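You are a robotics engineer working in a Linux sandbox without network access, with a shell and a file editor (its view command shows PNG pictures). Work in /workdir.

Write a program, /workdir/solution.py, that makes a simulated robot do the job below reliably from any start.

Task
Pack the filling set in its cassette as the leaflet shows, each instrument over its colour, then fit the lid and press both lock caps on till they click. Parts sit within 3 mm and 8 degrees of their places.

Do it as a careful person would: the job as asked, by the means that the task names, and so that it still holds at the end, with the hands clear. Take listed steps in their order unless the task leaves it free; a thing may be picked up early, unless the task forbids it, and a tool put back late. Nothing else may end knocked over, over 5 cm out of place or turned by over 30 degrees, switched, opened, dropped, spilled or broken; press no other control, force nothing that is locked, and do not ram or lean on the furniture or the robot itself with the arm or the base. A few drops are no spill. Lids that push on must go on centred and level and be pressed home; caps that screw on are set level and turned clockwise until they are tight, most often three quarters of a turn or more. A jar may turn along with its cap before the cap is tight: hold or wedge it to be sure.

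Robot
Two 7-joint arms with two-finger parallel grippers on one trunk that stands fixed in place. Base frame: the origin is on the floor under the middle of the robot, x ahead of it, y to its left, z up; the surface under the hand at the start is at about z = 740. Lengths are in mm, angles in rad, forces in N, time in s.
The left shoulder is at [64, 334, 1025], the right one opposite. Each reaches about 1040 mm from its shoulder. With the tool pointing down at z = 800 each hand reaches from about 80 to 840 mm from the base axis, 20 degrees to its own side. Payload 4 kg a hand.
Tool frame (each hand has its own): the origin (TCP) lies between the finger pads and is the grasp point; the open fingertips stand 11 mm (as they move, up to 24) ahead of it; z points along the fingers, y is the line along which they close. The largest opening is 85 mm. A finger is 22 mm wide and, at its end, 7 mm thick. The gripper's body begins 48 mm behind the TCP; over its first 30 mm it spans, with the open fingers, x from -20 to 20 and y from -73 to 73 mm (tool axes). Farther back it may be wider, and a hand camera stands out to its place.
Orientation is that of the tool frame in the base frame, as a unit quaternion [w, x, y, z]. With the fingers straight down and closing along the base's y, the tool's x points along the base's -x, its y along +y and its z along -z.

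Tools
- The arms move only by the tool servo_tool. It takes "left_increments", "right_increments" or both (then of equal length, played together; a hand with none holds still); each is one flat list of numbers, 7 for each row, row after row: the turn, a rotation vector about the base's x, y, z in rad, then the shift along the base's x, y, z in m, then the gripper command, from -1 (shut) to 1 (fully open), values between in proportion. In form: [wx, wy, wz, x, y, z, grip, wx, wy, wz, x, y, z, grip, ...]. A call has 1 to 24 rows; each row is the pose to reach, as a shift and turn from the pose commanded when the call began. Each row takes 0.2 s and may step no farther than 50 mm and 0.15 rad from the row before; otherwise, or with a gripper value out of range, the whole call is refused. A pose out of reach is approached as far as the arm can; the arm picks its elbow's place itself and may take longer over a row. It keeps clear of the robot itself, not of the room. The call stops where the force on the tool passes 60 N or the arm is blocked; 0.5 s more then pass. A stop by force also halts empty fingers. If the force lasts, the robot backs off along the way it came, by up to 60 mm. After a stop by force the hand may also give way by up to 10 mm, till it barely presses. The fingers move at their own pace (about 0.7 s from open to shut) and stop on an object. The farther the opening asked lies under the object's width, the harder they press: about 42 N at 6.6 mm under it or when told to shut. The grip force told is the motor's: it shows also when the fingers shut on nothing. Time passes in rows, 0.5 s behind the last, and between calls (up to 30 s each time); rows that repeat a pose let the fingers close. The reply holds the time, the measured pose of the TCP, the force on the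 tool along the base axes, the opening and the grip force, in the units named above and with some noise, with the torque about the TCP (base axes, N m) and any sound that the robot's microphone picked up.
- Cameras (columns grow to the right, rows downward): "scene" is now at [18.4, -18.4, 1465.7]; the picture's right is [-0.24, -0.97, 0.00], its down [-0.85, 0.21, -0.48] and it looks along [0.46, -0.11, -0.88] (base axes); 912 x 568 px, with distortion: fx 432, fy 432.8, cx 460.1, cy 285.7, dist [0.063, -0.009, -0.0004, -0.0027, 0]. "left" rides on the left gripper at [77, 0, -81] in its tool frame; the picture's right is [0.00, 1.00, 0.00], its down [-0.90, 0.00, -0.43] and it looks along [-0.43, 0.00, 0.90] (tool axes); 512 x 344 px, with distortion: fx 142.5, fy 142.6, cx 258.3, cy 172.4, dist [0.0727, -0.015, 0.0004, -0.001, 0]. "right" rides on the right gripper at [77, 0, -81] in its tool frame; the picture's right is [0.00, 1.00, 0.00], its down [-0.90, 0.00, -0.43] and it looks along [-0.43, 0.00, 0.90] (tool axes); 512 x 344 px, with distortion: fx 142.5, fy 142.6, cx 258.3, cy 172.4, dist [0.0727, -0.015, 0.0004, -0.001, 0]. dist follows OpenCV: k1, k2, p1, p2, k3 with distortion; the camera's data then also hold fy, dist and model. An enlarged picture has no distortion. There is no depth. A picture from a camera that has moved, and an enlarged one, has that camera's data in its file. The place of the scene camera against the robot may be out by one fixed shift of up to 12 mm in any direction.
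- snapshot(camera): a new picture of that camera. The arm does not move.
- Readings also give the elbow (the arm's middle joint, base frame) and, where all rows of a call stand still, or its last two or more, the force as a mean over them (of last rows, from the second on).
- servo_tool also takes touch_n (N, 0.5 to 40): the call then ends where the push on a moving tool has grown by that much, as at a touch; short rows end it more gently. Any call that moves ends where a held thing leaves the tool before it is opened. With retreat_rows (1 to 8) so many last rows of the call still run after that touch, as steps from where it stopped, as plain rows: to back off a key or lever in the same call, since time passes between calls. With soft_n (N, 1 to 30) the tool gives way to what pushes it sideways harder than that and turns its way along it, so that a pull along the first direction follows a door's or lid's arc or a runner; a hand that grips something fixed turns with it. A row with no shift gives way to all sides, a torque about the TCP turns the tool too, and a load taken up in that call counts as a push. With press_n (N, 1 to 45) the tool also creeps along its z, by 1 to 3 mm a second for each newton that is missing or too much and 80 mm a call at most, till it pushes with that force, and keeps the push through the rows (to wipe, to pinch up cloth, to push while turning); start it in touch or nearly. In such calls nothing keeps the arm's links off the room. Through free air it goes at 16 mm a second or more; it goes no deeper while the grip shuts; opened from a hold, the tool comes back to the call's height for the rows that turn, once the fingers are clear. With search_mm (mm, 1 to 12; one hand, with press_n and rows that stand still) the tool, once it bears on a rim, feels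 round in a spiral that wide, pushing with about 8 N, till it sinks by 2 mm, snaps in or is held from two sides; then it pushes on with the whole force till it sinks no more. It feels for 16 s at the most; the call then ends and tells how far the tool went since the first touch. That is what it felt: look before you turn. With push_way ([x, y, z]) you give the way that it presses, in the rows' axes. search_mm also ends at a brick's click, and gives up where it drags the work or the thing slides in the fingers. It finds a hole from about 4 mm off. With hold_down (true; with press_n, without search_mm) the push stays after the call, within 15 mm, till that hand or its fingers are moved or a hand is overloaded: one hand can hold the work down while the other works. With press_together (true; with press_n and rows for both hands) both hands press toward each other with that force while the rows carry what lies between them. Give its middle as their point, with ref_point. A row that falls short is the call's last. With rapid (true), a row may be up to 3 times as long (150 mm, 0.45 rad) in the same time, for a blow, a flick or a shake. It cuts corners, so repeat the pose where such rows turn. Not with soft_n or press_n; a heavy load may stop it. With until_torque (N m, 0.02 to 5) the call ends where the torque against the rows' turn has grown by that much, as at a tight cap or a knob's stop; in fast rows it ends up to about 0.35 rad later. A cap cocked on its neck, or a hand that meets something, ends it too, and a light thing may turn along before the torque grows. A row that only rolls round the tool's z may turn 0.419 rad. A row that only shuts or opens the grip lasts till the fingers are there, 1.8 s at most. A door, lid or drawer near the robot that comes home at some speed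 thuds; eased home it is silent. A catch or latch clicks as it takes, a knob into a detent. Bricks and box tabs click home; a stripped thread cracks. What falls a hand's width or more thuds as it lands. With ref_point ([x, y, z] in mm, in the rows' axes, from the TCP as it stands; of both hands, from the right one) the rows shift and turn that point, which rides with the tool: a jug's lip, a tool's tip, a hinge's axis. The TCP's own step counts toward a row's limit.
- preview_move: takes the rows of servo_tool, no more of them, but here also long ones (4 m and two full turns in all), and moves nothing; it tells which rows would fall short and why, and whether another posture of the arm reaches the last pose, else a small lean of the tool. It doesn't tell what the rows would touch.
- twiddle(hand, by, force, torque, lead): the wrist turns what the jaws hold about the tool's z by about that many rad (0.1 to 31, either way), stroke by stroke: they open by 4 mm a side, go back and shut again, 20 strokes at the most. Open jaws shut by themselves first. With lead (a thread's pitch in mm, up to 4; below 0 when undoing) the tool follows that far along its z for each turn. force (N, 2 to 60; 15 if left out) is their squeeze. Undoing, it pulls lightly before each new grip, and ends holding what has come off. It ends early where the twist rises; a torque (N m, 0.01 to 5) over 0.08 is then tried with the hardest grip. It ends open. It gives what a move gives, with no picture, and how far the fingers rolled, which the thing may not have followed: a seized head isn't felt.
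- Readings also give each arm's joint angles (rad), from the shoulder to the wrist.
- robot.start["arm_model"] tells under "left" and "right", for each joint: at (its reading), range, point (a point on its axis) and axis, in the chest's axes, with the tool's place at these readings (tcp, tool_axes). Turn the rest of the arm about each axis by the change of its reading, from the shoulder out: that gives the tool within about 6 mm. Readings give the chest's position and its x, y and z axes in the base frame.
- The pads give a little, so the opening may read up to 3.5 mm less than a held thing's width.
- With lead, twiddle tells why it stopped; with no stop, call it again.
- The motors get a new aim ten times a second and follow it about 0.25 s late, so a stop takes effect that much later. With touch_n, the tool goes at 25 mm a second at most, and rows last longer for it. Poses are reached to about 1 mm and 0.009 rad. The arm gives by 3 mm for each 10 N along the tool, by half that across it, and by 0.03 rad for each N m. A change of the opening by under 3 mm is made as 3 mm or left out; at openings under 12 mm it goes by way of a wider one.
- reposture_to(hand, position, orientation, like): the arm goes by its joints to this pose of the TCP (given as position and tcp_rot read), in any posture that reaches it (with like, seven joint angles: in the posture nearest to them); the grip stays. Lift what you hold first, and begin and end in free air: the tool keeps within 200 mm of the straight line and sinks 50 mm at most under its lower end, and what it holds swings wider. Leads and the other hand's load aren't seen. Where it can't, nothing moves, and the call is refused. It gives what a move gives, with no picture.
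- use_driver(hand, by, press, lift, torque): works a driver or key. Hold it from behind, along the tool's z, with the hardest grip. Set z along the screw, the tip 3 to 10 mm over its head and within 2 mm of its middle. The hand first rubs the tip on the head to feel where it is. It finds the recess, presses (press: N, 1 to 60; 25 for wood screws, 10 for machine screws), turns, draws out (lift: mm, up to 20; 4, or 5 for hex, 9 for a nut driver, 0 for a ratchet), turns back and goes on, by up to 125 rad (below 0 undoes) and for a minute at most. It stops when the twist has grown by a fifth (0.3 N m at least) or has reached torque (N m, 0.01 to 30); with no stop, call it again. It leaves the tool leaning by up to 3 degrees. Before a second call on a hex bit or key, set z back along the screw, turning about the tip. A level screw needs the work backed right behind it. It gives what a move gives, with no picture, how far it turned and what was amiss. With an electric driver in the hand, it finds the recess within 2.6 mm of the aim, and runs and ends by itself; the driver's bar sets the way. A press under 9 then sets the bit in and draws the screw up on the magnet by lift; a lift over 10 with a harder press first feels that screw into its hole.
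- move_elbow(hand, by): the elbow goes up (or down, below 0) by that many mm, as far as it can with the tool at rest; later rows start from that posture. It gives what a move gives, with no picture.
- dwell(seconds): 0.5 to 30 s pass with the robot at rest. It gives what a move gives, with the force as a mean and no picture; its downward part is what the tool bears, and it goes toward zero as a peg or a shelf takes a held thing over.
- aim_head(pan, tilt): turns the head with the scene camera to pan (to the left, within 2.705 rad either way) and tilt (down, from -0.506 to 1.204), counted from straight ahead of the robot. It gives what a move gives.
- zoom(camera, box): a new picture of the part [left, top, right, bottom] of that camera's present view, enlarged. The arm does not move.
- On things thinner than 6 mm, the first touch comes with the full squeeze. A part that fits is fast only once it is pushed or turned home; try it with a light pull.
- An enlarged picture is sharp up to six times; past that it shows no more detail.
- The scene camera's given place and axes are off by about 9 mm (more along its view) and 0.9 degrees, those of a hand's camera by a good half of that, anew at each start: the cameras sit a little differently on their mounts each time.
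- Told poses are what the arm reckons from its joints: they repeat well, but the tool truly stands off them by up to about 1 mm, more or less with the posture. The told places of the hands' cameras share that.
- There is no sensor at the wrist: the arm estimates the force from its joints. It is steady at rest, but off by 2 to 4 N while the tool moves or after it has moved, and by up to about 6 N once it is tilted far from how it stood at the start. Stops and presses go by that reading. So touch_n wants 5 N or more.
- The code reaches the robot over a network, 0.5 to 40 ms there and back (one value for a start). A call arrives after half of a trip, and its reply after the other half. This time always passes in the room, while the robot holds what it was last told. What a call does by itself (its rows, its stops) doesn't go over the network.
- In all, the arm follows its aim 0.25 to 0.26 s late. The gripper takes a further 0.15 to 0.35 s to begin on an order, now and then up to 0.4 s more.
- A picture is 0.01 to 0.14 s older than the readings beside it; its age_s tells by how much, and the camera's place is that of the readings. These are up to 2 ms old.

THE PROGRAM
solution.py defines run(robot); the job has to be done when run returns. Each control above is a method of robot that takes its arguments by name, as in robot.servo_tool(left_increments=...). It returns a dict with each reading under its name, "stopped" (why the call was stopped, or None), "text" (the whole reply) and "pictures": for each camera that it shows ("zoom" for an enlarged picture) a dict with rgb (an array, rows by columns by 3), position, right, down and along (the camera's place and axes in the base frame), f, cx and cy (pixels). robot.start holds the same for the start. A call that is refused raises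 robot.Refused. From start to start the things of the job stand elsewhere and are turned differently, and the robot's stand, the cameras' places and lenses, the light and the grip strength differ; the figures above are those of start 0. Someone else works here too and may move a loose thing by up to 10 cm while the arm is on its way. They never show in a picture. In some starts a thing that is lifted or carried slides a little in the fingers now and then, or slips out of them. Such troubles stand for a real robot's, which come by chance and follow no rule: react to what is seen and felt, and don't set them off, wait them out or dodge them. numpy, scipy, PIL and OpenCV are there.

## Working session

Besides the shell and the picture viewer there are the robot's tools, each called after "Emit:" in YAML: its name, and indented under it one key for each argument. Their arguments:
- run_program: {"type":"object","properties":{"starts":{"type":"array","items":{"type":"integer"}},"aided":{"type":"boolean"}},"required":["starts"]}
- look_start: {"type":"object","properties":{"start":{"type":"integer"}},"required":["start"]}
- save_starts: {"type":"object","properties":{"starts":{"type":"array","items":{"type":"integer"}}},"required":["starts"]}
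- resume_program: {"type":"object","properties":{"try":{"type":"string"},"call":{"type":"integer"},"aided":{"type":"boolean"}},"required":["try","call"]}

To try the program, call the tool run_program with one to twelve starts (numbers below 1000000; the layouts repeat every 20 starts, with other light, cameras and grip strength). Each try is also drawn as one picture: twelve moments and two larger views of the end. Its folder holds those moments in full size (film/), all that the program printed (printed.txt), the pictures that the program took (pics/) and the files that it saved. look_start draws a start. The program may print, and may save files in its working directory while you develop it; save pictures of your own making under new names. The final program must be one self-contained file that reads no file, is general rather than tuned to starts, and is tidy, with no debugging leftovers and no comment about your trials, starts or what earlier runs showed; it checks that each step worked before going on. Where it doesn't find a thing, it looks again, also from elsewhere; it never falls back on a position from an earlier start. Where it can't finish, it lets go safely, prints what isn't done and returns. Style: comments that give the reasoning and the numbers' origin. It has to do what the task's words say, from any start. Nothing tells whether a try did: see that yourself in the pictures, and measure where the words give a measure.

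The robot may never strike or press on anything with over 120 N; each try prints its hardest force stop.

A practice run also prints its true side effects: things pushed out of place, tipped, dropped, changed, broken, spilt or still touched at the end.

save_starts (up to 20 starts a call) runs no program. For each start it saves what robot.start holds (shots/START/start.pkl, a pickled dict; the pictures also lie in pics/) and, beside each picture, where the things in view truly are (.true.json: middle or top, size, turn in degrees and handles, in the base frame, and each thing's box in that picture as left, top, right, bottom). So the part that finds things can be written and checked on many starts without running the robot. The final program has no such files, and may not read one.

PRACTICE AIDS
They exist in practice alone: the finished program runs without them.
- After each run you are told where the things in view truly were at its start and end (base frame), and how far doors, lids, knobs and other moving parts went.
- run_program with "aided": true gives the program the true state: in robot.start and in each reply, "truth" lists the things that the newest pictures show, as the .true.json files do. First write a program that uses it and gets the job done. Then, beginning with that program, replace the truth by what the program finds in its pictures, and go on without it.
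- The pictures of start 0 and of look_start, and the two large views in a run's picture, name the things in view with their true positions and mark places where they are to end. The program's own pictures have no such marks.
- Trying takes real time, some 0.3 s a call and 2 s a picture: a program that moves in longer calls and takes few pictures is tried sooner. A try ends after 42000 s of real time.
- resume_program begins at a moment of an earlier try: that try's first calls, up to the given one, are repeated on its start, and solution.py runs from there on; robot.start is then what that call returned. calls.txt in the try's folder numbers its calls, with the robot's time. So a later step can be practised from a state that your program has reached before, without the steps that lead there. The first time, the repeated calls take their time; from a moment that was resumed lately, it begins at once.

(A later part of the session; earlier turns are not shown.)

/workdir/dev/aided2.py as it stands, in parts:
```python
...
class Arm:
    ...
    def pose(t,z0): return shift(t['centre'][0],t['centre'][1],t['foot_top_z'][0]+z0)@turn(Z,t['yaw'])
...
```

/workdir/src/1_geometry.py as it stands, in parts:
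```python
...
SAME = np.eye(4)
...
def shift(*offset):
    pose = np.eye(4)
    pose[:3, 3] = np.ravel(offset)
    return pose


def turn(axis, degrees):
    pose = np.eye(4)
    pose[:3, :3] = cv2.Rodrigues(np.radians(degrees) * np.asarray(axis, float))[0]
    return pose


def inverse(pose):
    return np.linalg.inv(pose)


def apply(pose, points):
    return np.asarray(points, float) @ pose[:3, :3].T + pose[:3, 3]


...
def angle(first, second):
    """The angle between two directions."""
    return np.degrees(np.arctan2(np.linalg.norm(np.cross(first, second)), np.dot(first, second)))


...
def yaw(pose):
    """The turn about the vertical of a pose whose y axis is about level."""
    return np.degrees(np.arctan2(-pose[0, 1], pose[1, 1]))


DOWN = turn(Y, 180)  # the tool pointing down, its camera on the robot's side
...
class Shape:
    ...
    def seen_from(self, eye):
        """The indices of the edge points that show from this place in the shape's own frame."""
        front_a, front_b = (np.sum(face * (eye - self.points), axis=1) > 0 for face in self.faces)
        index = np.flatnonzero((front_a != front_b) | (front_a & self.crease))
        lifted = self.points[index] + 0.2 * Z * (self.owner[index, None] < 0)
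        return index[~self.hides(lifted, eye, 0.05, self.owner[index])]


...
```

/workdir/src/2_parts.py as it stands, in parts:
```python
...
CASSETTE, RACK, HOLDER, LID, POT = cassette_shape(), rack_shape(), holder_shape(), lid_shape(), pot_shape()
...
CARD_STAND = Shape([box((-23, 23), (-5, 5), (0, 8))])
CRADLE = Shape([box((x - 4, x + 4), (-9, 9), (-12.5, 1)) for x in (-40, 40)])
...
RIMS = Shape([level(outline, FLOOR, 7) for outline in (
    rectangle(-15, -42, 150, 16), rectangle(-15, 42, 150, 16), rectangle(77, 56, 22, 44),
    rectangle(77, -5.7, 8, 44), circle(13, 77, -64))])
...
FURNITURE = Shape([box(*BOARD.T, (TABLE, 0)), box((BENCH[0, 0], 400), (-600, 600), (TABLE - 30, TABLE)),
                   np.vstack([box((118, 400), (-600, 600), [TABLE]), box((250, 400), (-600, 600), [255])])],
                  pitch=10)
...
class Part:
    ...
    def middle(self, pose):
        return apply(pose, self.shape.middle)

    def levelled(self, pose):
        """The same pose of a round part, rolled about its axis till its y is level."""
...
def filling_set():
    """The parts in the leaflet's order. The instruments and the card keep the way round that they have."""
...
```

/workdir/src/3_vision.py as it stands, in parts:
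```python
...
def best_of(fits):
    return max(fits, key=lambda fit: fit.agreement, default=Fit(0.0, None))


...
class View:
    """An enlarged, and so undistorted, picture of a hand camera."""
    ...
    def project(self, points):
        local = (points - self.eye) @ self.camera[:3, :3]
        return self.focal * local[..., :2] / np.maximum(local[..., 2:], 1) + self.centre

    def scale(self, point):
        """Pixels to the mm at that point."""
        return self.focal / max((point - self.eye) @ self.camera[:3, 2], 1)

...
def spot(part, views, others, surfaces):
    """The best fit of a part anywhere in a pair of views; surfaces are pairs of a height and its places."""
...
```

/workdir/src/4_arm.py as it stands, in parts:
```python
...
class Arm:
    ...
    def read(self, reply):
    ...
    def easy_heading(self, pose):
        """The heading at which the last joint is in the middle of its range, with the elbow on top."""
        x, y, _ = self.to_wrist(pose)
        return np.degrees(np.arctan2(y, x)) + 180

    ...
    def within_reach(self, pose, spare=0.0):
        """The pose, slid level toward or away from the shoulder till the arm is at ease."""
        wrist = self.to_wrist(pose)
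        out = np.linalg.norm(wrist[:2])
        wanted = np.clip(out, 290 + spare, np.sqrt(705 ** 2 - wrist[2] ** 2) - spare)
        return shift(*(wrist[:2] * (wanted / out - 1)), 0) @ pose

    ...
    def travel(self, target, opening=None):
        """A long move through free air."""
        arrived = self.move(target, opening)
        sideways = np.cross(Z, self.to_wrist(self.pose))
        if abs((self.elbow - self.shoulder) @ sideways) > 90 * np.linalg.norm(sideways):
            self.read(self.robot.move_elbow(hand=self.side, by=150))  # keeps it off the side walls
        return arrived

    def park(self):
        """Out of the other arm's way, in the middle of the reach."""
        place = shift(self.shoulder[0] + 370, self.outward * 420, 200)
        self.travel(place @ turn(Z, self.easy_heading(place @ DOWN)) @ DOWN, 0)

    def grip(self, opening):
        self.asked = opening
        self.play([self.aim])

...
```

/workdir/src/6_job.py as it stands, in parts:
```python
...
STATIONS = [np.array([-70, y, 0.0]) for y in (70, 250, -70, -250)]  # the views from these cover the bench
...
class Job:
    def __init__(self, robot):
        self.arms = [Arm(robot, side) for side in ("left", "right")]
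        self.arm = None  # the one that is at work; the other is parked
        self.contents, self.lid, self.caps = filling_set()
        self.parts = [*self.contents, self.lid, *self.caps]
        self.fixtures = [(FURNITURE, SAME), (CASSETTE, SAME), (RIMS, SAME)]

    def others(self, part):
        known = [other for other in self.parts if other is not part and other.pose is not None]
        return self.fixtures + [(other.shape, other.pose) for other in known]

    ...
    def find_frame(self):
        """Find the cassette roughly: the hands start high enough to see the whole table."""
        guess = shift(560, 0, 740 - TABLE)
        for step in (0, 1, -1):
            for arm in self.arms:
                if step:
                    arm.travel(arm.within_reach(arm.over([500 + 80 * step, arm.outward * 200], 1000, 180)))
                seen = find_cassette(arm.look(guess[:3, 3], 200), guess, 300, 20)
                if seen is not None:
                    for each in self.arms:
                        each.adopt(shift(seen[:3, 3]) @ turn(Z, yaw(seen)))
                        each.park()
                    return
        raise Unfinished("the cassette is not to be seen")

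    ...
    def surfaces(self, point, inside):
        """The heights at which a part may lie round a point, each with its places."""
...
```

View /workdir/runs/012_start52/film.png

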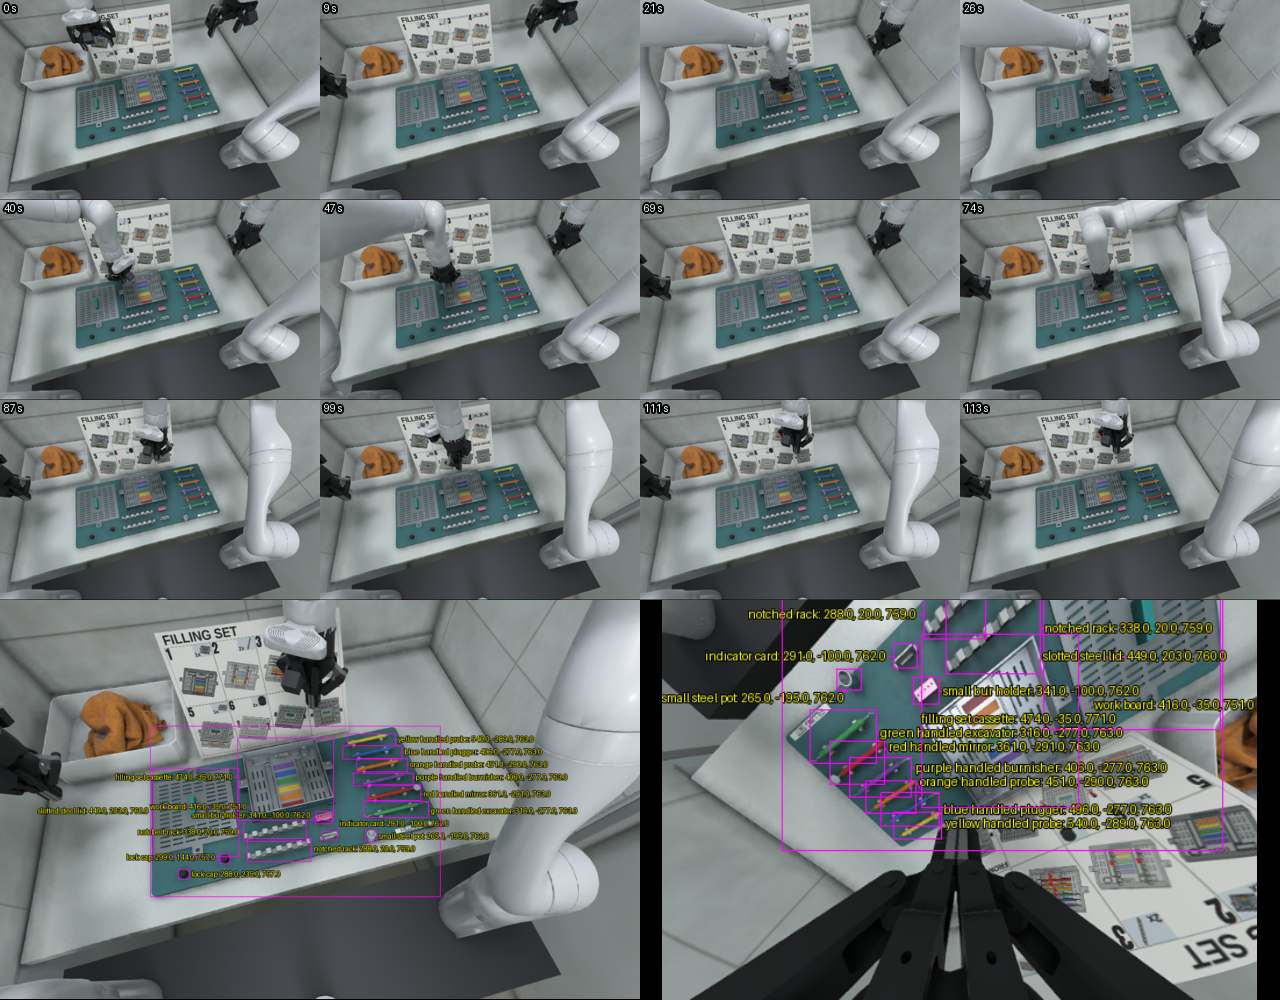

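```bash
cd /workdir && python - <<'E'
s=open('src/4_arm.py').read()
s=s.replace('''        wanted = np.clip(out, 290 + spare, np.sqrt(705 ** 2 - wrist[2] ** 2) - spare)
''','''        nearest = max(290, 200 + 0.65 * wrist[2])  # any nearer the upper arm stands upright, and may flip
        wanted = np.clip(out, nearest + spare, np.sqrt(705 ** 2 - wrist[2] ** 2) - spare)
''')
old=s[s.index("    def park(self):"):s.index("    def grip(self")]
new='''    def at_ease(self, y):
        """A high pose in the middle of the reach."""
        place = shift(self.shoulder[0] + 410, y, 200)
        return place @ turn(Z, self.easy_heading(place @ DOWN)) @ DOWN

    def unwind(self):
        """Take the posture that the planner counts on: the elbow on top, and no joint wound up."""
        ready = self.at_ease(self.outward * 260)
        in_base = self.frame @ ready
        x, y, z, w = Rotation.from_matrix(in_base[:3, :3]).as_quat()
        self.read(self.robot.reposture_to(hand=self.side, position=in_base[:3, 3].tolist(), orientation=[w, x, y, z],
                                          like=[0, 0.4, 0, 1.6, 0, 1.2, 0]))
        self.aim = self.pose

    def park(self):
        """Get out of the other arm's way."""
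        if self.joints[1] < 0:
            self.travel(self.at_ease(self.outward * 260))
            self.unwind()
        self.travel(self.at_ease(self.outward * 410), 0)

'''
s=s.replace(old,new)
open('src/4_arm.py','w').write(s)
s=open('src/6_job.py').read()
s=s.replace("                        each.park()\n","                        each.unwind()\n                        each.park()\n")
open('src/6_job.py','w').write(s)
E
cat > dev/lib.py <<'E'
import glob,pickle,os,time,sys
exec(''.join(open(f).read() for f in sorted(glob.glob('/workdir/src/[0-9]_*.py'))))
np.set_printoptions(precision=2,suppress=True,linewidth=200)
def load(f):
    if '*' in f: f=glob.glob(f)[0]
    p=pickle.load(open(f,'rb'))
    v=View(p['pic'],p['frame'],p['T'],p['width'],p['mount']); v.truth=p.get('truth'); v.hand=p.get('hand'); v.name=f.split('start')[-1][:-4]; v.p=p
    return v
def fmt(p): return 'None' if p is None else f"({p[0,3]:.1f},{p[1,3]:.1f},{p[2,3]:.1f}|{yaw(p):.0f} t{angle(p[:3,2],Z):.0f})"
def newjob():
    j=Job.__new__(Job); j.contents,j.lid,j.caps=filling_set(); j.parts=[*j.contents,j.lid,*j.caps]; j.fixtures=[(FURNITURE,SAME),(CASSETTE,SAME),(RIMS,SAME)]; return j
def jobat(v):
    j=newjob()
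    for p,q,k in zip(j.parts,v.p['poses'],v.p['packed']): p.pose,p.packed=q,k
    for f in v.p['fixtures'][3:]: j.fixtures.append((CRADLE if f[2,3]>3 else CARD_STAND,f))
    return j
def trueof(part,views):
    key=part.colour+' handled' if 'instr' in part.name else part.name; out={}
    for v in views:
        for t in v.truth:
            if key in t['name']: out[tuple(t['centre'])]=(np.array(t['centre'])-v.p['C'],t['yaw'],t['tilt'])
    return list(out.values())
def draw(v,items,k=2,im=None):
    if im is None: im=cv2.resize(v.rgb,None,fx=k,fy=k,interpolation=cv2.INTER_CUBIC); im=(255*(im/255.)**.75).astype(np.uint8)
    for shape,pose,*col in items:
        i=shape.seen_from(apply(inverse(pose),v.eye)); P=apply(pose,shape.points[i]); T=shape.tangents[i]@pose[:3,:3].T*shape.lengths[i,None]*.25
        for a,b in zip(v.project(P-T),v.project(P+T)):
            if max(abs(a).max(),abs(b).max())<3000: cv2.line(im,tuple(((a+.5)*k*16-8).astype(int).tolist()),tuple(((b+.5)*k*16-8).astype(int).tolist()),col[0] if col else (255,0,0),1,cv2.LINE_AA,4)
    cv2.putText(im,v.name,(3,14),0,0.5,(255,255,0),1)
    return im
def crop(v,items,point,mm=30,out=240,label=''):
    k=out/(2*mm*v.scale(point)); im=draw(v,items,k); c=((v.project(point)+.5)*k).astype(int)
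    im=cv2.copyMakeBorder(im,out,out,out,out,cv2.BORDER_CONSTANT); c=np.clip(c,-out//2,np.array(im.shape[1::-1])-out*5//2+out)+out
    im=im[c[1]-out//2:c[1]+out//2,c[0]-out//2:c[0]+out//2].copy(); cv2.putText(im,label or v.name,(3,14),0,0.45,(255,255,0),1); return im
def sheet(ims,out,cols):
    H=max(i.shape[0] for i in ims);W=max(i.shape[1] for i in ims)
    rows=(len(ims)+cols-1)//cols; M=np.zeros((H*rows,W*cols,3),np.uint8)
    for k,i in enumerate(ims): M[k//cols*H:k//cols*H+i.shape[0],k%cols*W:k%cols*W+i.shape[1]]=i
    cv2.imwrite(out,M[...,::-1])
E
cat > dev/t_survey.py <<'E'
exec(open('/workdir/dev/lib.py').read())
cv2.setNumThreads(1)
for d in sys.argv[1:]:
    vs=[load(f) for f in sorted(glob.glob(d+'/*_inspect.pkl'))[:8]]
    if len(vs)<8: continue
    j=newjob(); t0=time.time(); out=[]
    seen=[(vs[2*k:2*k+2],j.surfaces(STATIONS[k],False)) for k in range(4)]
    for part in sorted(j.parts,key=lambda part:(part.colour=='grey',-part.shape.radius)):
        fits=[spot(part,v,j.others(part),s) for v,s in seen]; T=trueof(part,vs)
        err=lambda f: min(np.linalg.norm((part.middle(f.pose)-t[0])[:1 if 'instr' in part.name else 2]) for t in T)
        good=best_of(f for f in fits if f.pose is not None and err(f)<5); bad=best_of(f for f in fits if f.pose is not None and err(f)>=5)
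        out.append(f"{part.name[:4]} {good.agreement:.2f}"+(f" z{good.pose[2,3]:.1f}" if good.pose is not None and round(good.pose[2,3],3) not in(0,12.5) else '')+(f" e{err(good):.1f}" if good.pose is not None and err(good)>1.5 else '')+(f" [{bad.agreement:.2f} {fmt(bad.pose)}]" if bad.agreement>.38 else ''))
        if good.pose is not None:
            part.pose=part.levelled(good.pose)
            if part.stand: j.fixtures.append((part.stand,part.pose))
    print(d[-2:],' | '.join(out),f'{time.time()-t0:.0f}s',flush=True)
E
export OMP_NUM_THREADS=1 OPENBLAS_NUM_THREADS=1; (python dev/t_survey.py runs/012_start{41,43,48,50} > /tmp/a.txt &  python dev/t_survey.py runs/012_start{54,55,57,59} > /tmp/b.txt; wait); cat /tmp/a.txt /tmp/b.txt
```

```text
41 red  0.81 | oran 0.80 | yell 0.81 | gree 0.67 z15.5 | blue 0.62 | purp 0.75 | bur  0.64 | lid 0.84 | notc 0.70 | notc 0.70 | card 0.76 [0.60 (-213.2,-263.5,-12.5|-90 t9)] | pot 0.65 z-4.7 e1.7 [0.63 (-196.1,300.2,-12.6|-0 t24)] | lock 0.78 z0.0 [0.48 (-207.8,-228.4,-11.7|2 t11)] | lock 0.73 [0.48 (-207.8,-228.4,-11.7|2 t11)] 110s
43 red  0.78 | oran 0.82 | yell 0.85 e1.7 | gree 0.69 z14.2 | blue 0.73 z11.7 | purp 0.73 z14.1 | bur  0.57 | lid 0.80 z2.6 | notc 0.69 | notc 0.57 | card 0.80 [0.62 (-109.0,-222.2,-9.1|-91 t2)] | pot 0.67 z-0.9 e1.5 [0.49 (-220.5,-192.6,-10.0|-2 t0)] | lock 0.71 [0.45 (-143.4,-9.0,9.0|-3 t90)] | lock 0.63 [0.45 (-143.4,-9.0,9.0|-3 t90)] 110s
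48 red  0.78 | oran 0.76 z14.7 | yell 0.79 | gree 0.67 z15.3 | blue 0.64 | purp 0.73 z14.6 | bur  0.58 | lid 0.84 | notc 0.67 | notc 0.67 | card 0.75 [0.54 (-107.4,154.3,-12.5|-80 t47)] | pot 0.50 z-4.2 [0.64 (-182.4,214.7,-12.2|-58 t31)] | lock 0.73 [0.49 (-201.1,-228.1,-8.0|2 t21)] | lock 0.66 [0.69 (-110.7,171.3,-2.1|-1 t98)] 110s
50 red  0.80 | oran 0.77 | yell 0.79 e1.9 | gree 0.63 z15.0 | blue 0.69 z13.4 | purp 0.73 z14.2 | bur  0.61 | lid 0.83 z3.0 | notc 0.67 | notc 0.66 | card 0.72 [0.69 (-108.7,-260.1,-9.0|-90 t2)] | pot 0.40 z1.0 [0.63 (-193.5,267.8,-12.2|4 t23)] | lock 0.75 [0.50 (-174.4,-54.9,7.6|-175 t75)] | lock 0.73 [0.50 (-174.4,-54.9,7.6|-175 t75)] 106s
54 red  0.79 | oran 0.75 | yell 0.80 | gree 0.67 z14.3 | blue 0.70 z13.4 | purp 0.72 z13.9 | bur  0.58 | lid 0.81 z2.7 | notc 0.64 | notc 0.64 | card 0.80 [0.70 (-261.1,13.2,-27.1|-93 t47)] | pot 0.42 z-9.2 [0.60 (-193.9,171.3,-11.3|-33 t31)] | lock 0.66 [0.45 (-249.1,-144.9,-1.0|-81 t90)] | lock 0.61 [0.45 (-249.1,-144.9,-1.0|-81 t90)] 113s
55 red  0.79 z14.1 | oran 0.76 | yell 0.80 e1.5 | gree 0.65 z15.5 | blue 0.69 z13.4 | purp 0.74 z14.6 | bur  0.58 | lid 0.80 z2.3 | notc 0.63 | notc 0.58 | card 0.75 [0.48 (-109.3,-238.0,-8.6|-90 t2)] | pot 0.64 z-4.9 [0.60 (-177.9,236.2,-10.7|-63 t34)] | lock 0.73 [0.42 (-197.3,-273.9,0.3|-173 t99)] | lock 0.65 z-2.2 [0.42 (-197.3,-273.9,0.3|-173 t99)] 116s
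57 red  0.81 | oran 0.82 | yell 0.84 | gree 0.69 z13.3 | blue 0.64 | purp 0.74 z13.3 | bur  0.58 z-0.6 | lid 0.81 | notc 0.66 [0.39 (-216.2,-281.1,-8.7|90 t32)] | notc 0.65 [0.39 (-216.2,-281.1,-8.7|90 t32)] | card 0.82 [0.62 (-213.3,-257.2,-15.2|-89 t7)] | pot 0.00 [0.60 (-174.6,193.7,-11.6|-48 t27)] | lock 0.68 z-0.0 [0.51 (-237.6,41.5,-10.0|4 t0)] | lock 0.64 [0.51 (-237.6,41.5,-10.0|4 t0)] 113s
59 red  0.79 | oran 0.81 | yell 0.82 e2.0 | gree 0.69 z13.6 | blue 0.71 z11.8 | purp 0.74 z13.0 | bur  0.56 | lid 0.85 z2.1 | notc 0.70 | notc 0.68 | card 0.76 [0.61 (-212.7,-257.7,-15.1|-89 t6)] | pot 0.70 z-0.4 [0.53 (-194.9,219.6,5.8|-49 t32)] | lock 0.77 z-0.3 [0.41 (106.2,-72.1,-1.0|5 t90)] | lock 0.69 [0.41 (106.2,-72.1,-1.0|5 t90)] 115s
```

```bash
cd /workdir && ls && ls dev runs && cat build.sh && wc -l src/*.py && cat src/1_geometry.py src/2_parts.py
```

```text
build.sh
dev
pics
runs
shots
solution.py
src
start0
t1.py
t2.py
t3.py
t4.py
t5.py
t6.py
t_true.py
dev:
aided.py
aided2.py
ba.pkl
ba5.pkl
base.py
cal010.pkl
cal11.py
cal5.py
collect.py
exp_base.py
harness.py
lib.py
meas.py
mont.py
t2.py
t3.py
t_cal.py
t_overlay.py
t_plan.py
t_survey.py

runs:
002_start11
003_start11
004_start11
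005_start11
006_start11
007_start20
007_start22
007_start23
007_start24
007_start25
007_start26
008_start22
009_start11
010_start21
010_start28
010_start30
010_start32
010_start34
010_start35
010_start37
010_start39
011_start40
012_start41
012_start43
012_start48
012_start50
012_start52
012_start54
012_start55
012_start57
012_start59
#!/bin/bash
cd /workdir; cat src/[0-9]_*.py > solution.py; [ "$1" = final ] || cat dev/harness.py >> solution.py
python -m py_compile solution.py && rm -rf __pycache__
  204 src/1_geometry.py
  152 src/2_parts.py
  282 src/3_vision.py
  191 src/4_arm.py
   98 src/5_plan.py
  270 src/6_job.py
 1197 total
"""Pack the filling set in its cassette, fit the lid and press on both lock caps.

Every part has a small model made of convex solids. The hand cameras find a part by the edges of its
model, and the same solids tell the planner where the fingers have room.

Lengths are in mm and angles in degrees. Poses are 4 x 4 matrices in the cassette's frame: its origin is
on the board under the cassette's middle, x points away from the robot and z up. Each arm keeps its own
measure of that frame, so that the errors of its joints cancel between what it sees and what it does.
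"""
import itertools
from collections import namedtuple
from functools import cached_property, lru_cache

import cv2
import numpy as np
from scipy.spatial import ConvexHull, KDTree
from scipy.spatial.transform import Rotation

X, Y, Z = np.eye(3)
SAME = np.eye(4)


# ---------------------------------------------------------------- poses

def shift(*offset):
    pose = np.eye(4)
    pose[:3, 3] = np.ravel(offset)
    return pose


def turn(axis, degrees):
    pose = np.eye(4)
    pose[:3, :3] = cv2.Rodrigues(np.radians(degrees) * np.asarray(axis, float))[0]
    return pose


def inverse(pose):
    return np.linalg.inv(pose)


def apply(pose, points):
    return np.asarray(points, float) @ pose[:3, :3].T + pose[:3, 3]


def nudged(pose, change):
    """The pose after a shift (first three numbers) and a turn about its origin (last three)."""
    moved = turn(change[3:], 1) @ pose
    moved[:3, 3] = pose[:3, 3] + change[:3]
    return moved


def rotation_between(first, second):
    """The rotation vector, in degrees, that takes the first pose's axes to the second's."""
    return Rotation.from_matrix(second[:3, :3] @ first[:3, :3].T).as_rotvec(degrees=True)


def distance(first, second):
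    return np.linalg.norm(first[:3, 3] - second[:3, 3])


def angle(first, second):
    """The angle between two directions."""
    return np.degrees(np.arctan2(np.linalg.norm(np.cross(first, second)), np.dot(first, second)))


def wrapped(degrees):
    return (degrees + 180) % 360 - 180


def yaw(pose):
    """The turn about the vertical of a pose whose y axis is about level."""
    return np.degrees(np.arctan2(-pose[0, 1], pose[1, 1]))


DOWN = turn(Y, 180)  # the tool pointing down, its camera on the robot's side


def heading(tool):
    """How far the tool is turned about the vertical from DOWN, whatever its lean."""
    _, _, z, w = Rotation.from_matrix((tool @ DOWN.T)[:3, :3]).as_quat()
    return np.degrees(2 * np.arctan2(z, w))


# ---------------------------------------------------------------- shapes

def rectangle(x, y, length, width):
    return np.array([[-1, -1], [1, -1], [1, 1], [-1, 1]]) * [length / 2, width / 2] + [x, y]


def circle(radius, x=0.0, y=0.0):
    around = np.radians(np.arange(0, 360, 15))
    return radius * np.c_[np.cos(around), np.sin(around)] + [x, y]


def level(outline, *heights):
    """A flat outline at each of these heights: one gives a marking, two the corners of a prism."""
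    return np.vstack([np.c_[outline, np.full(len(outline), z)] for z in heights])


def box(xs, ys, zs):
    return np.array(list(itertools.product(xs, ys, zs)), float)


MARKING, SLOT = -1, -2  # the owners of edges that belong to no solid


class Shape:
    """Convex solids and flat outlines on top of them, with points spread along all their edges.

    Slots are outlines, going counter-clockwise, that are darker inside. That tells their two sides apart.
    """

    def __init__(self, solids, markings=(), slots=(), pitch=3.0):
        self.corners = np.vstack(solids)
        self.middle = (solids[0].min(axis=0) + solids[0].max(axis=0)) / 2
        self.radius = np.linalg.norm(self.corners - self.middle, axis=1).max()
        self.planes, edges = [], []
        for index, corners in enumerate(solids):
            hull = ConvexHull(corners)
            self.planes.append(np.unique(hull.equations.round(6), axis=0))
            normals = hull.equations[:, :3]
            for face, neighbours in enumerate(hull.neighbors):
                for opposite, other in enumerate(neighbours):
                    if other > face and normals[face] @ normals[other] < 0.9999:
                        ends = corners[np.delete(hull.simplices[face], opposite)]
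                        edges.append((*ends, normals[face], normals[other], index))
        for kind, outlines in ((MARKING, markings), (SLOT, slots)):
            for outline in outlines:
                edges += [(a, b, Z, Z, kind) for a, b in zip(outline, np.roll(outline, 1, axis=0))]

        start, end, face_a, face_b, owner = map(np.array, zip(*edges))
        length = np.linalg.norm(end - start, axis=1)
        count = np.ceil(length / pitch).astype(int)
        edge = np.repeat(np.arange(len(edges)), count)
        share = np.concatenate([(np.arange(n) + 0.5) / n for n in count])
        self.points = start[edge] + share[:, None] * (end - start)[edge]
        self.tangents = ((end - start) / length[:, None])[edge]
        self.lengths = (length / count)[edge]
        self.faces = face_a[edge], face_b[edge]
        self.owner = owner[edge]
        self.core = self.middle + 0.6 * (self.points[self.owner == 0] - self.middle)  # well inside the body
        # The facets of a round side (15 degrees apart) show as an edge only on the silhouette.
        self.crease = ((np.sum(face_a * face_b, axis=1) < 0.9) | (owner < 0))[edge]

    def gap(self, points):
        """About how far the nearest of these points is from the solids; below 0 is inside."""
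        return min((points @ p[:, :3].T + p[:, 3]).max(axis=1).min(initial=np.inf) for p in self.planes)

    def hides(self, points, eye, grow=0.0, owner=None):
        """Which points the solids, grown by that much, hide from the eye."""
        hidden = np.zeros(len(points), bool)
        for index, planes in enumerate(self.planes):
            at_point = points @ planes[:, :3].T + planes[:, 3] - grow
            at_eye = planes[:, :3] @ eye + planes[:, 3] - grow
            crossing = at_point / (at_point - at_eye + 1e-9)
            enter = np.where(at_point > 0, np.where(at_eye < 0, crossing, 2), 0).max(axis=1)
            leave = np.where((at_point <= 0) & (at_eye > 0), crossing, 1).min(axis=1)
            hidden |= (enter < leave) & (True if owner is None else owner != index)
        return hidden

    def seen_from(self, eye):
        """The indices of the edge points that show from this place in the shape's own frame."""
        front_a, front_b = (np.sum(face * (eye - self.points), axis=1) > 0 for face in self.faces)
        index = np.flatnonzero((front_a != front_b) | (front_a & self.crease))
        lifted = self.points[index] + 0.2 * Z * (self.owner[index, None] < 0)
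        return index[~self.hides(lifted, eye, 0.05, self.owner[index])]


# ---------------------------------------------------------------- the gripper
# Sizes beyond those of the data sheet were measured in the hand cameras' pictures.

CAMERA = shift(77, 0, -81)  # in the tool frame
WRIST = np.array([0, 0, -309.5])  # the point where the three wrist axes meet, in the tool frame


def fingertip(opening):
    """How far the fingertips stand ahead of the TCP: each finger swings on a link 57.5 long."""
    return np.sqrt(57.5 ** 2 - (opening / 2 - 5.6) ** 2) - 33


def pads(opening):
    """The two finger pads: 22 wide, 6.5 thick and 37.5 long, with corners of radius 3.5 at the tip."""
    tip, inner = fingertip(opening), opening / 2
    profile = ((11, 37.5), (11, 3.5), (10.5, 1.75), (9.25, 0.5), (7.5, 0))
    pad = np.vstack([box((-x, x), (inner, inner + 6.5), [tip - back]) for x, back in profile])
    return [pad, pad * [1, -1, 1]]


@lru_cache(maxsize=None)
def gripper(opening, with_camera=True):
    tip, inner = fingertip(opening), opening / 2
    link = np.vstack([box((-6.4, 6.4), (inner + 6, inner + 11.9), [tip - 4.6]),
                      box((-6.4, 6.4), (inner + 6, inner + 13.8), [tip - 9.6]),
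                      box((-6.4, 6.4), (inner + 6, inner + 15), [tip - 37])])
    knuckle = np.vstack([box((-11, 11), (inner + 2, inner + 15), [tip - 37]),
                         box((-19, 19), (inner, inner + 25), [tip - 52]),
                         box((-20, 20), (inner / 3, min(inner + 55, 73)), [-62])])
    body = level(circle(46), -72, -200)
    camera = box((40, 94), (-48, 48), (-78, -120))
    mirror = [1, -1, 1]
    solids = [*pads(opening), link, link * mirror, knuckle, knuckle * mirror, body]
    return Shape(solids + [camera] * with_camera, pitch=50)


# ---------------------------------------------------------------- the set
# Sizes were measured in the hand cameras' pictures, and the seats read from the leaflet. A part's own
# frame has its origin under its middle, and x along its length.

FLOOR, RIM, PIN_Y, TABLE = 2.5, 30.0, 111.0, -10.0
COLOURS = ("red", "orange", "yellow", "green", "blue", "purple")
FIELD_X = -75 + 24 * np.arange(6)


def cassette_shape():
    solids = [box((-93, 93), (-98, 98), (0, FLOOR))]
    for side in (1, -1):
        solids += [box((side * 92.5, side * 95), (-100, 100), (0, RIM)),
                   box((-95, 95), (side * 97.5, side * 100), (0, RIM)),
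                   box((-12, 12), (side * 99, side * 122), (RIM - 2.5, RIM)),
                   np.vstack([level(circle(4, 0, side * PIN_Y), RIM, 39),
                              level(circle(2.2, 0, side * PIN_Y), 42)])]
    fields = [level(rectangle(x, 0, 16, 56), FLOOR) for x in FIELD_X]
    slots = [level(rectangle(x, side * y, 21.7, 3.7), FLOOR)
             for x in (-70, -35, 0, 35) for y in (60, 72, 84) for side in (1, -1)]
    return Shape(solids, fields, slots, pitch=7)


def rack_shape():
    solids = [box((-72.9, 72.9), (-6, 6), (0, 8))]
    for x in (-48, -24, 0, 24, 48):
        solids.append(np.vstack([level(rectangle(x, 0, 13.8, 12), 7, 16), level(rectangle(x, 0, 9.8, 12), 19)]))
    for side in (1, -1):
        solids.append(np.vstack([box((side * 65.1, side * 73), (-6, 6), (0, 16)),
                                 box((side * 67.1, side * 73), (-6, 6), [19])]))
    return Shape(solids)


def instrument_shape(colour):
    """The handle's middle is the origin; the only tip of a single-ended instrument is at +x."""
    solids = [np.vstack([level(circle(4.5), -51, 51), level(circle(3), -57, 57)]), level(circle(1), 56, 65)]
    if colour in ("green", "blue", "purple"):
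        solids.append(level(circle(1), -56, -65))
    solids = [corners[:, [2, 0, 1]] for corners in solids]
    if colour == "red":
        solids.append(level(circle(9.5, 74), -1, 1))
    return Shape(solids)


def holder_shape():
    outline = np.vstack([rectangle(0, 0, 40, 15.5), rectangle(0, 0, 37.5, 18)])
    burs = [level(circle(1.2, x)[::4], 13, 25) for x in (-14, -7, 0, 7, 14)]
    return Shape([level(outline, 0, 14), *burs], pitch=2)


def lid_shape():
    solids = [box((-100, 100), (-95, 95), (0, 1.2)), box((-27, 27), (-6, 6), (1, 21)),
              box((99, 122), (-12, 12), (0, 1.2)), box((-99, -122), (-12, 12), (0, 1.2))]
    slots = [level(rectangle(x, side * y, 3.8, 22), 1.2) for x in range(-84, 85, 12) for y in (14, 42, 70)
             for side in (1, -1) if y > 14 or abs(x) >= 48]
    return Shape(solids, slots=slots, pitch=11)


def pot_shape():
    foot = np.vstack([level(circle(9.8), 0, 4), level(circle(11), 1.3, 2.8)])
    return Shape([level(circle(11), 4.2, 24), foot], [level(circle(8.5), 24)])


CASSETTE, RACK, HOLDER, LID, POT = cassette_shape(), rack_shape(), holder_shape(), lid_shape(), pot_shape()
CARD = Shape([box((-18, 18), (-0.9, 0.9), (0, 24))], pitch=2)
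CAP = Shape([np.vstack([level(circle(9), 0, 14), level(circle(8), 15)])])

# What stays on the board when the card and the instruments are gone, in their frames.
CARD_STAND = Shape([box((-23, 23), (-5, 5), (0, 8))])
CRADLE = Shape([box((x - 4, x + 4), (-9, 9), (-12.5, 1)) for x in (-40, 40)])

# The low rims round the seats, taken as solid blocks.
RIMS = Shape([level(outline, FLOOR, 7) for outline in (
    rectangle(-15, -42, 150, 16), rectangle(-15, 42, 150, 16), rectangle(77, 56, 22, 44),
    rectangle(77, -5.7, 8, 44), circle(13, 77, -64))])

BOARD = np.array([[-218, -340], [102, 340]])  # two opposite corners
BENCH = np.array([[-272, -430], [120, 430]])  # the table, from its front edge to the leaflet
FURNITURE = Shape([box(*BOARD.T, (TABLE, 0)), box((BENCH[0, 0], 400), (-600, 600), (TABLE - 30, TABLE)),
                   np.vstack([box((118, 400), (-600, 600), [TABLE]), box((250, 400), (-600, 600), [255])])],
                  pitch=10)

Hold = namedtuple("Hold", "tool width penalty")  # the tool's pose in the part's frame


def holds(width, height, depths, leans=range(-30, 31, 10), rolls=(0,), about=0):
    """Ways to pinch a part at that height, the fingertips reaching past it by a depth (the best first).

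    The pads stay flat on the part when the tool leans about the line along which they close.
    """
    return [Hold(shift(0, 0, height) @ turn(Z, about) @ turn(X, roll) @ turn(Y, lean) @ turn(Z, flip) @ DOWN
                 @ shift(0, 0, depth - fingertip(width)), width, 0.25 * depths.index(depth))
            for depth, lean, roll, flip in itertools.product(depths, leans, rolls, (0, 180))]


def tipped(degrees, height, middle):
    """The pose of a round part that is tipped over that far, with its middle at that height."""
    return shift(0, 0, height) @ turn(Y, degrees) @ shift(0, 0, -middle)


class Part:
    """A loose part.

    Its rests are the ways in which it can lie on a surface, and its spins the turns about its own z that
    make no difference to the packing. The axis, if any, is the one about which it is round.
    """

    def __init__(self, name, shape, colour, seat, ways, rests=(SAME,), spins=(0, 180), axis=None, stand=None):
        self.name, self.shape, self.colour, self.seat = name, shape, colour, seat
        self.holds, self.rests, self.axis, self.stand = ways, rests, axis, stand
        self.spins = [turn(Z, spin) for spin in spins]
        self.pose, self.packed = None, False

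    def middle(self, pose):
        return apply(pose, self.shape.middle)

    def levelled(self, pose):
        """The same pose of a round part, rolled about its axis till its y is level."""
        if self.axis is None:
            return pose
        up = Z @ pose[:3, :3]
        if self.axis is X:
            return pose @ turn(X, -np.degrees(np.arctan2(up[1], up[2])))
        return pose @ turn(Z, 180 + np.degrees(np.arctan2(up[1], up[0])) if up[2] < 0.999 else -yaw(pose))

    def apart(self, first, second):
        """How far two poses of the part differ, in mm and in degrees."""
        if self.axis is None:
            turned = min(np.linalg.norm(rotation_between(first @ spin, second)) for spin in self.spins)
        else:
            turned = angle(first[:3, :3] @ self.axis, second[:3, :3] @ self.axis)
        return np.linalg.norm(self.middle(first) - self.middle(second)), turned


def filling_set():
    """The parts in the leaflet's order. The instruments and the card keep the way round that they have."""
    along_y, any_spin, steep = turn(Z, -90), range(0, 360, 30), range(-90, 91, 15)
    racks = [Part("notched rack", RACK, "grey", shift(-15, y, FLOOR), holds(12, 14, [6])) for y in (-42, 42)]
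    instruments = [Part(colour + " instrument", instrument_shape(colour), colour, shift(x, 0, 15) @ along_y,
                        holds(9, 0, [3], (-15, 0, 15), range(-30, 31, 10)),
                        [shift(0, 0, 12.5), shift(0, 0, 4.5)], [0], X, CRADLE)
                   for colour, x in zip(COLOURS, FIELD_X)]
    card = Part("card", CARD, "grey", shift(77, -5.7, FLOOR) @ along_y, holds(1.8, 21, [2.5]),
                spins=[0], stand=CARD_STAND)
    pot = Part("pot", POT, "grey", shift(77, -64, FLOOR), holds(22, 14, [5, 3], steep),
               [SAME, tipped(90, 11, 14), tipped(32, 17.7, 14)], any_spin, Z)  # the last: on the board's edge
    holder = Part("bur holder", HOLDER, "pink", shift(77, 56, FLOOR) @ along_y,
                  holds(40, 11, [4, 1.5], about=90) + holds(18, 11, [4, 1.5]))
    lid = Part("lid", LID, "grey", shift(0, 0, RIM) @ along_y, holds(12, 13, [7]))
    caps = [Part("lock cap", CAP, "grey", shift(0, y, 35), holds(18, 9, [5, 3], steep),
                 [SAME, tipped(90, 9, 7.5)], any_spin, Z) for y in (-PIN_Y, PIN_Y)]
    return [*racks, *instruments, card, pot, holder], lid, caps
```

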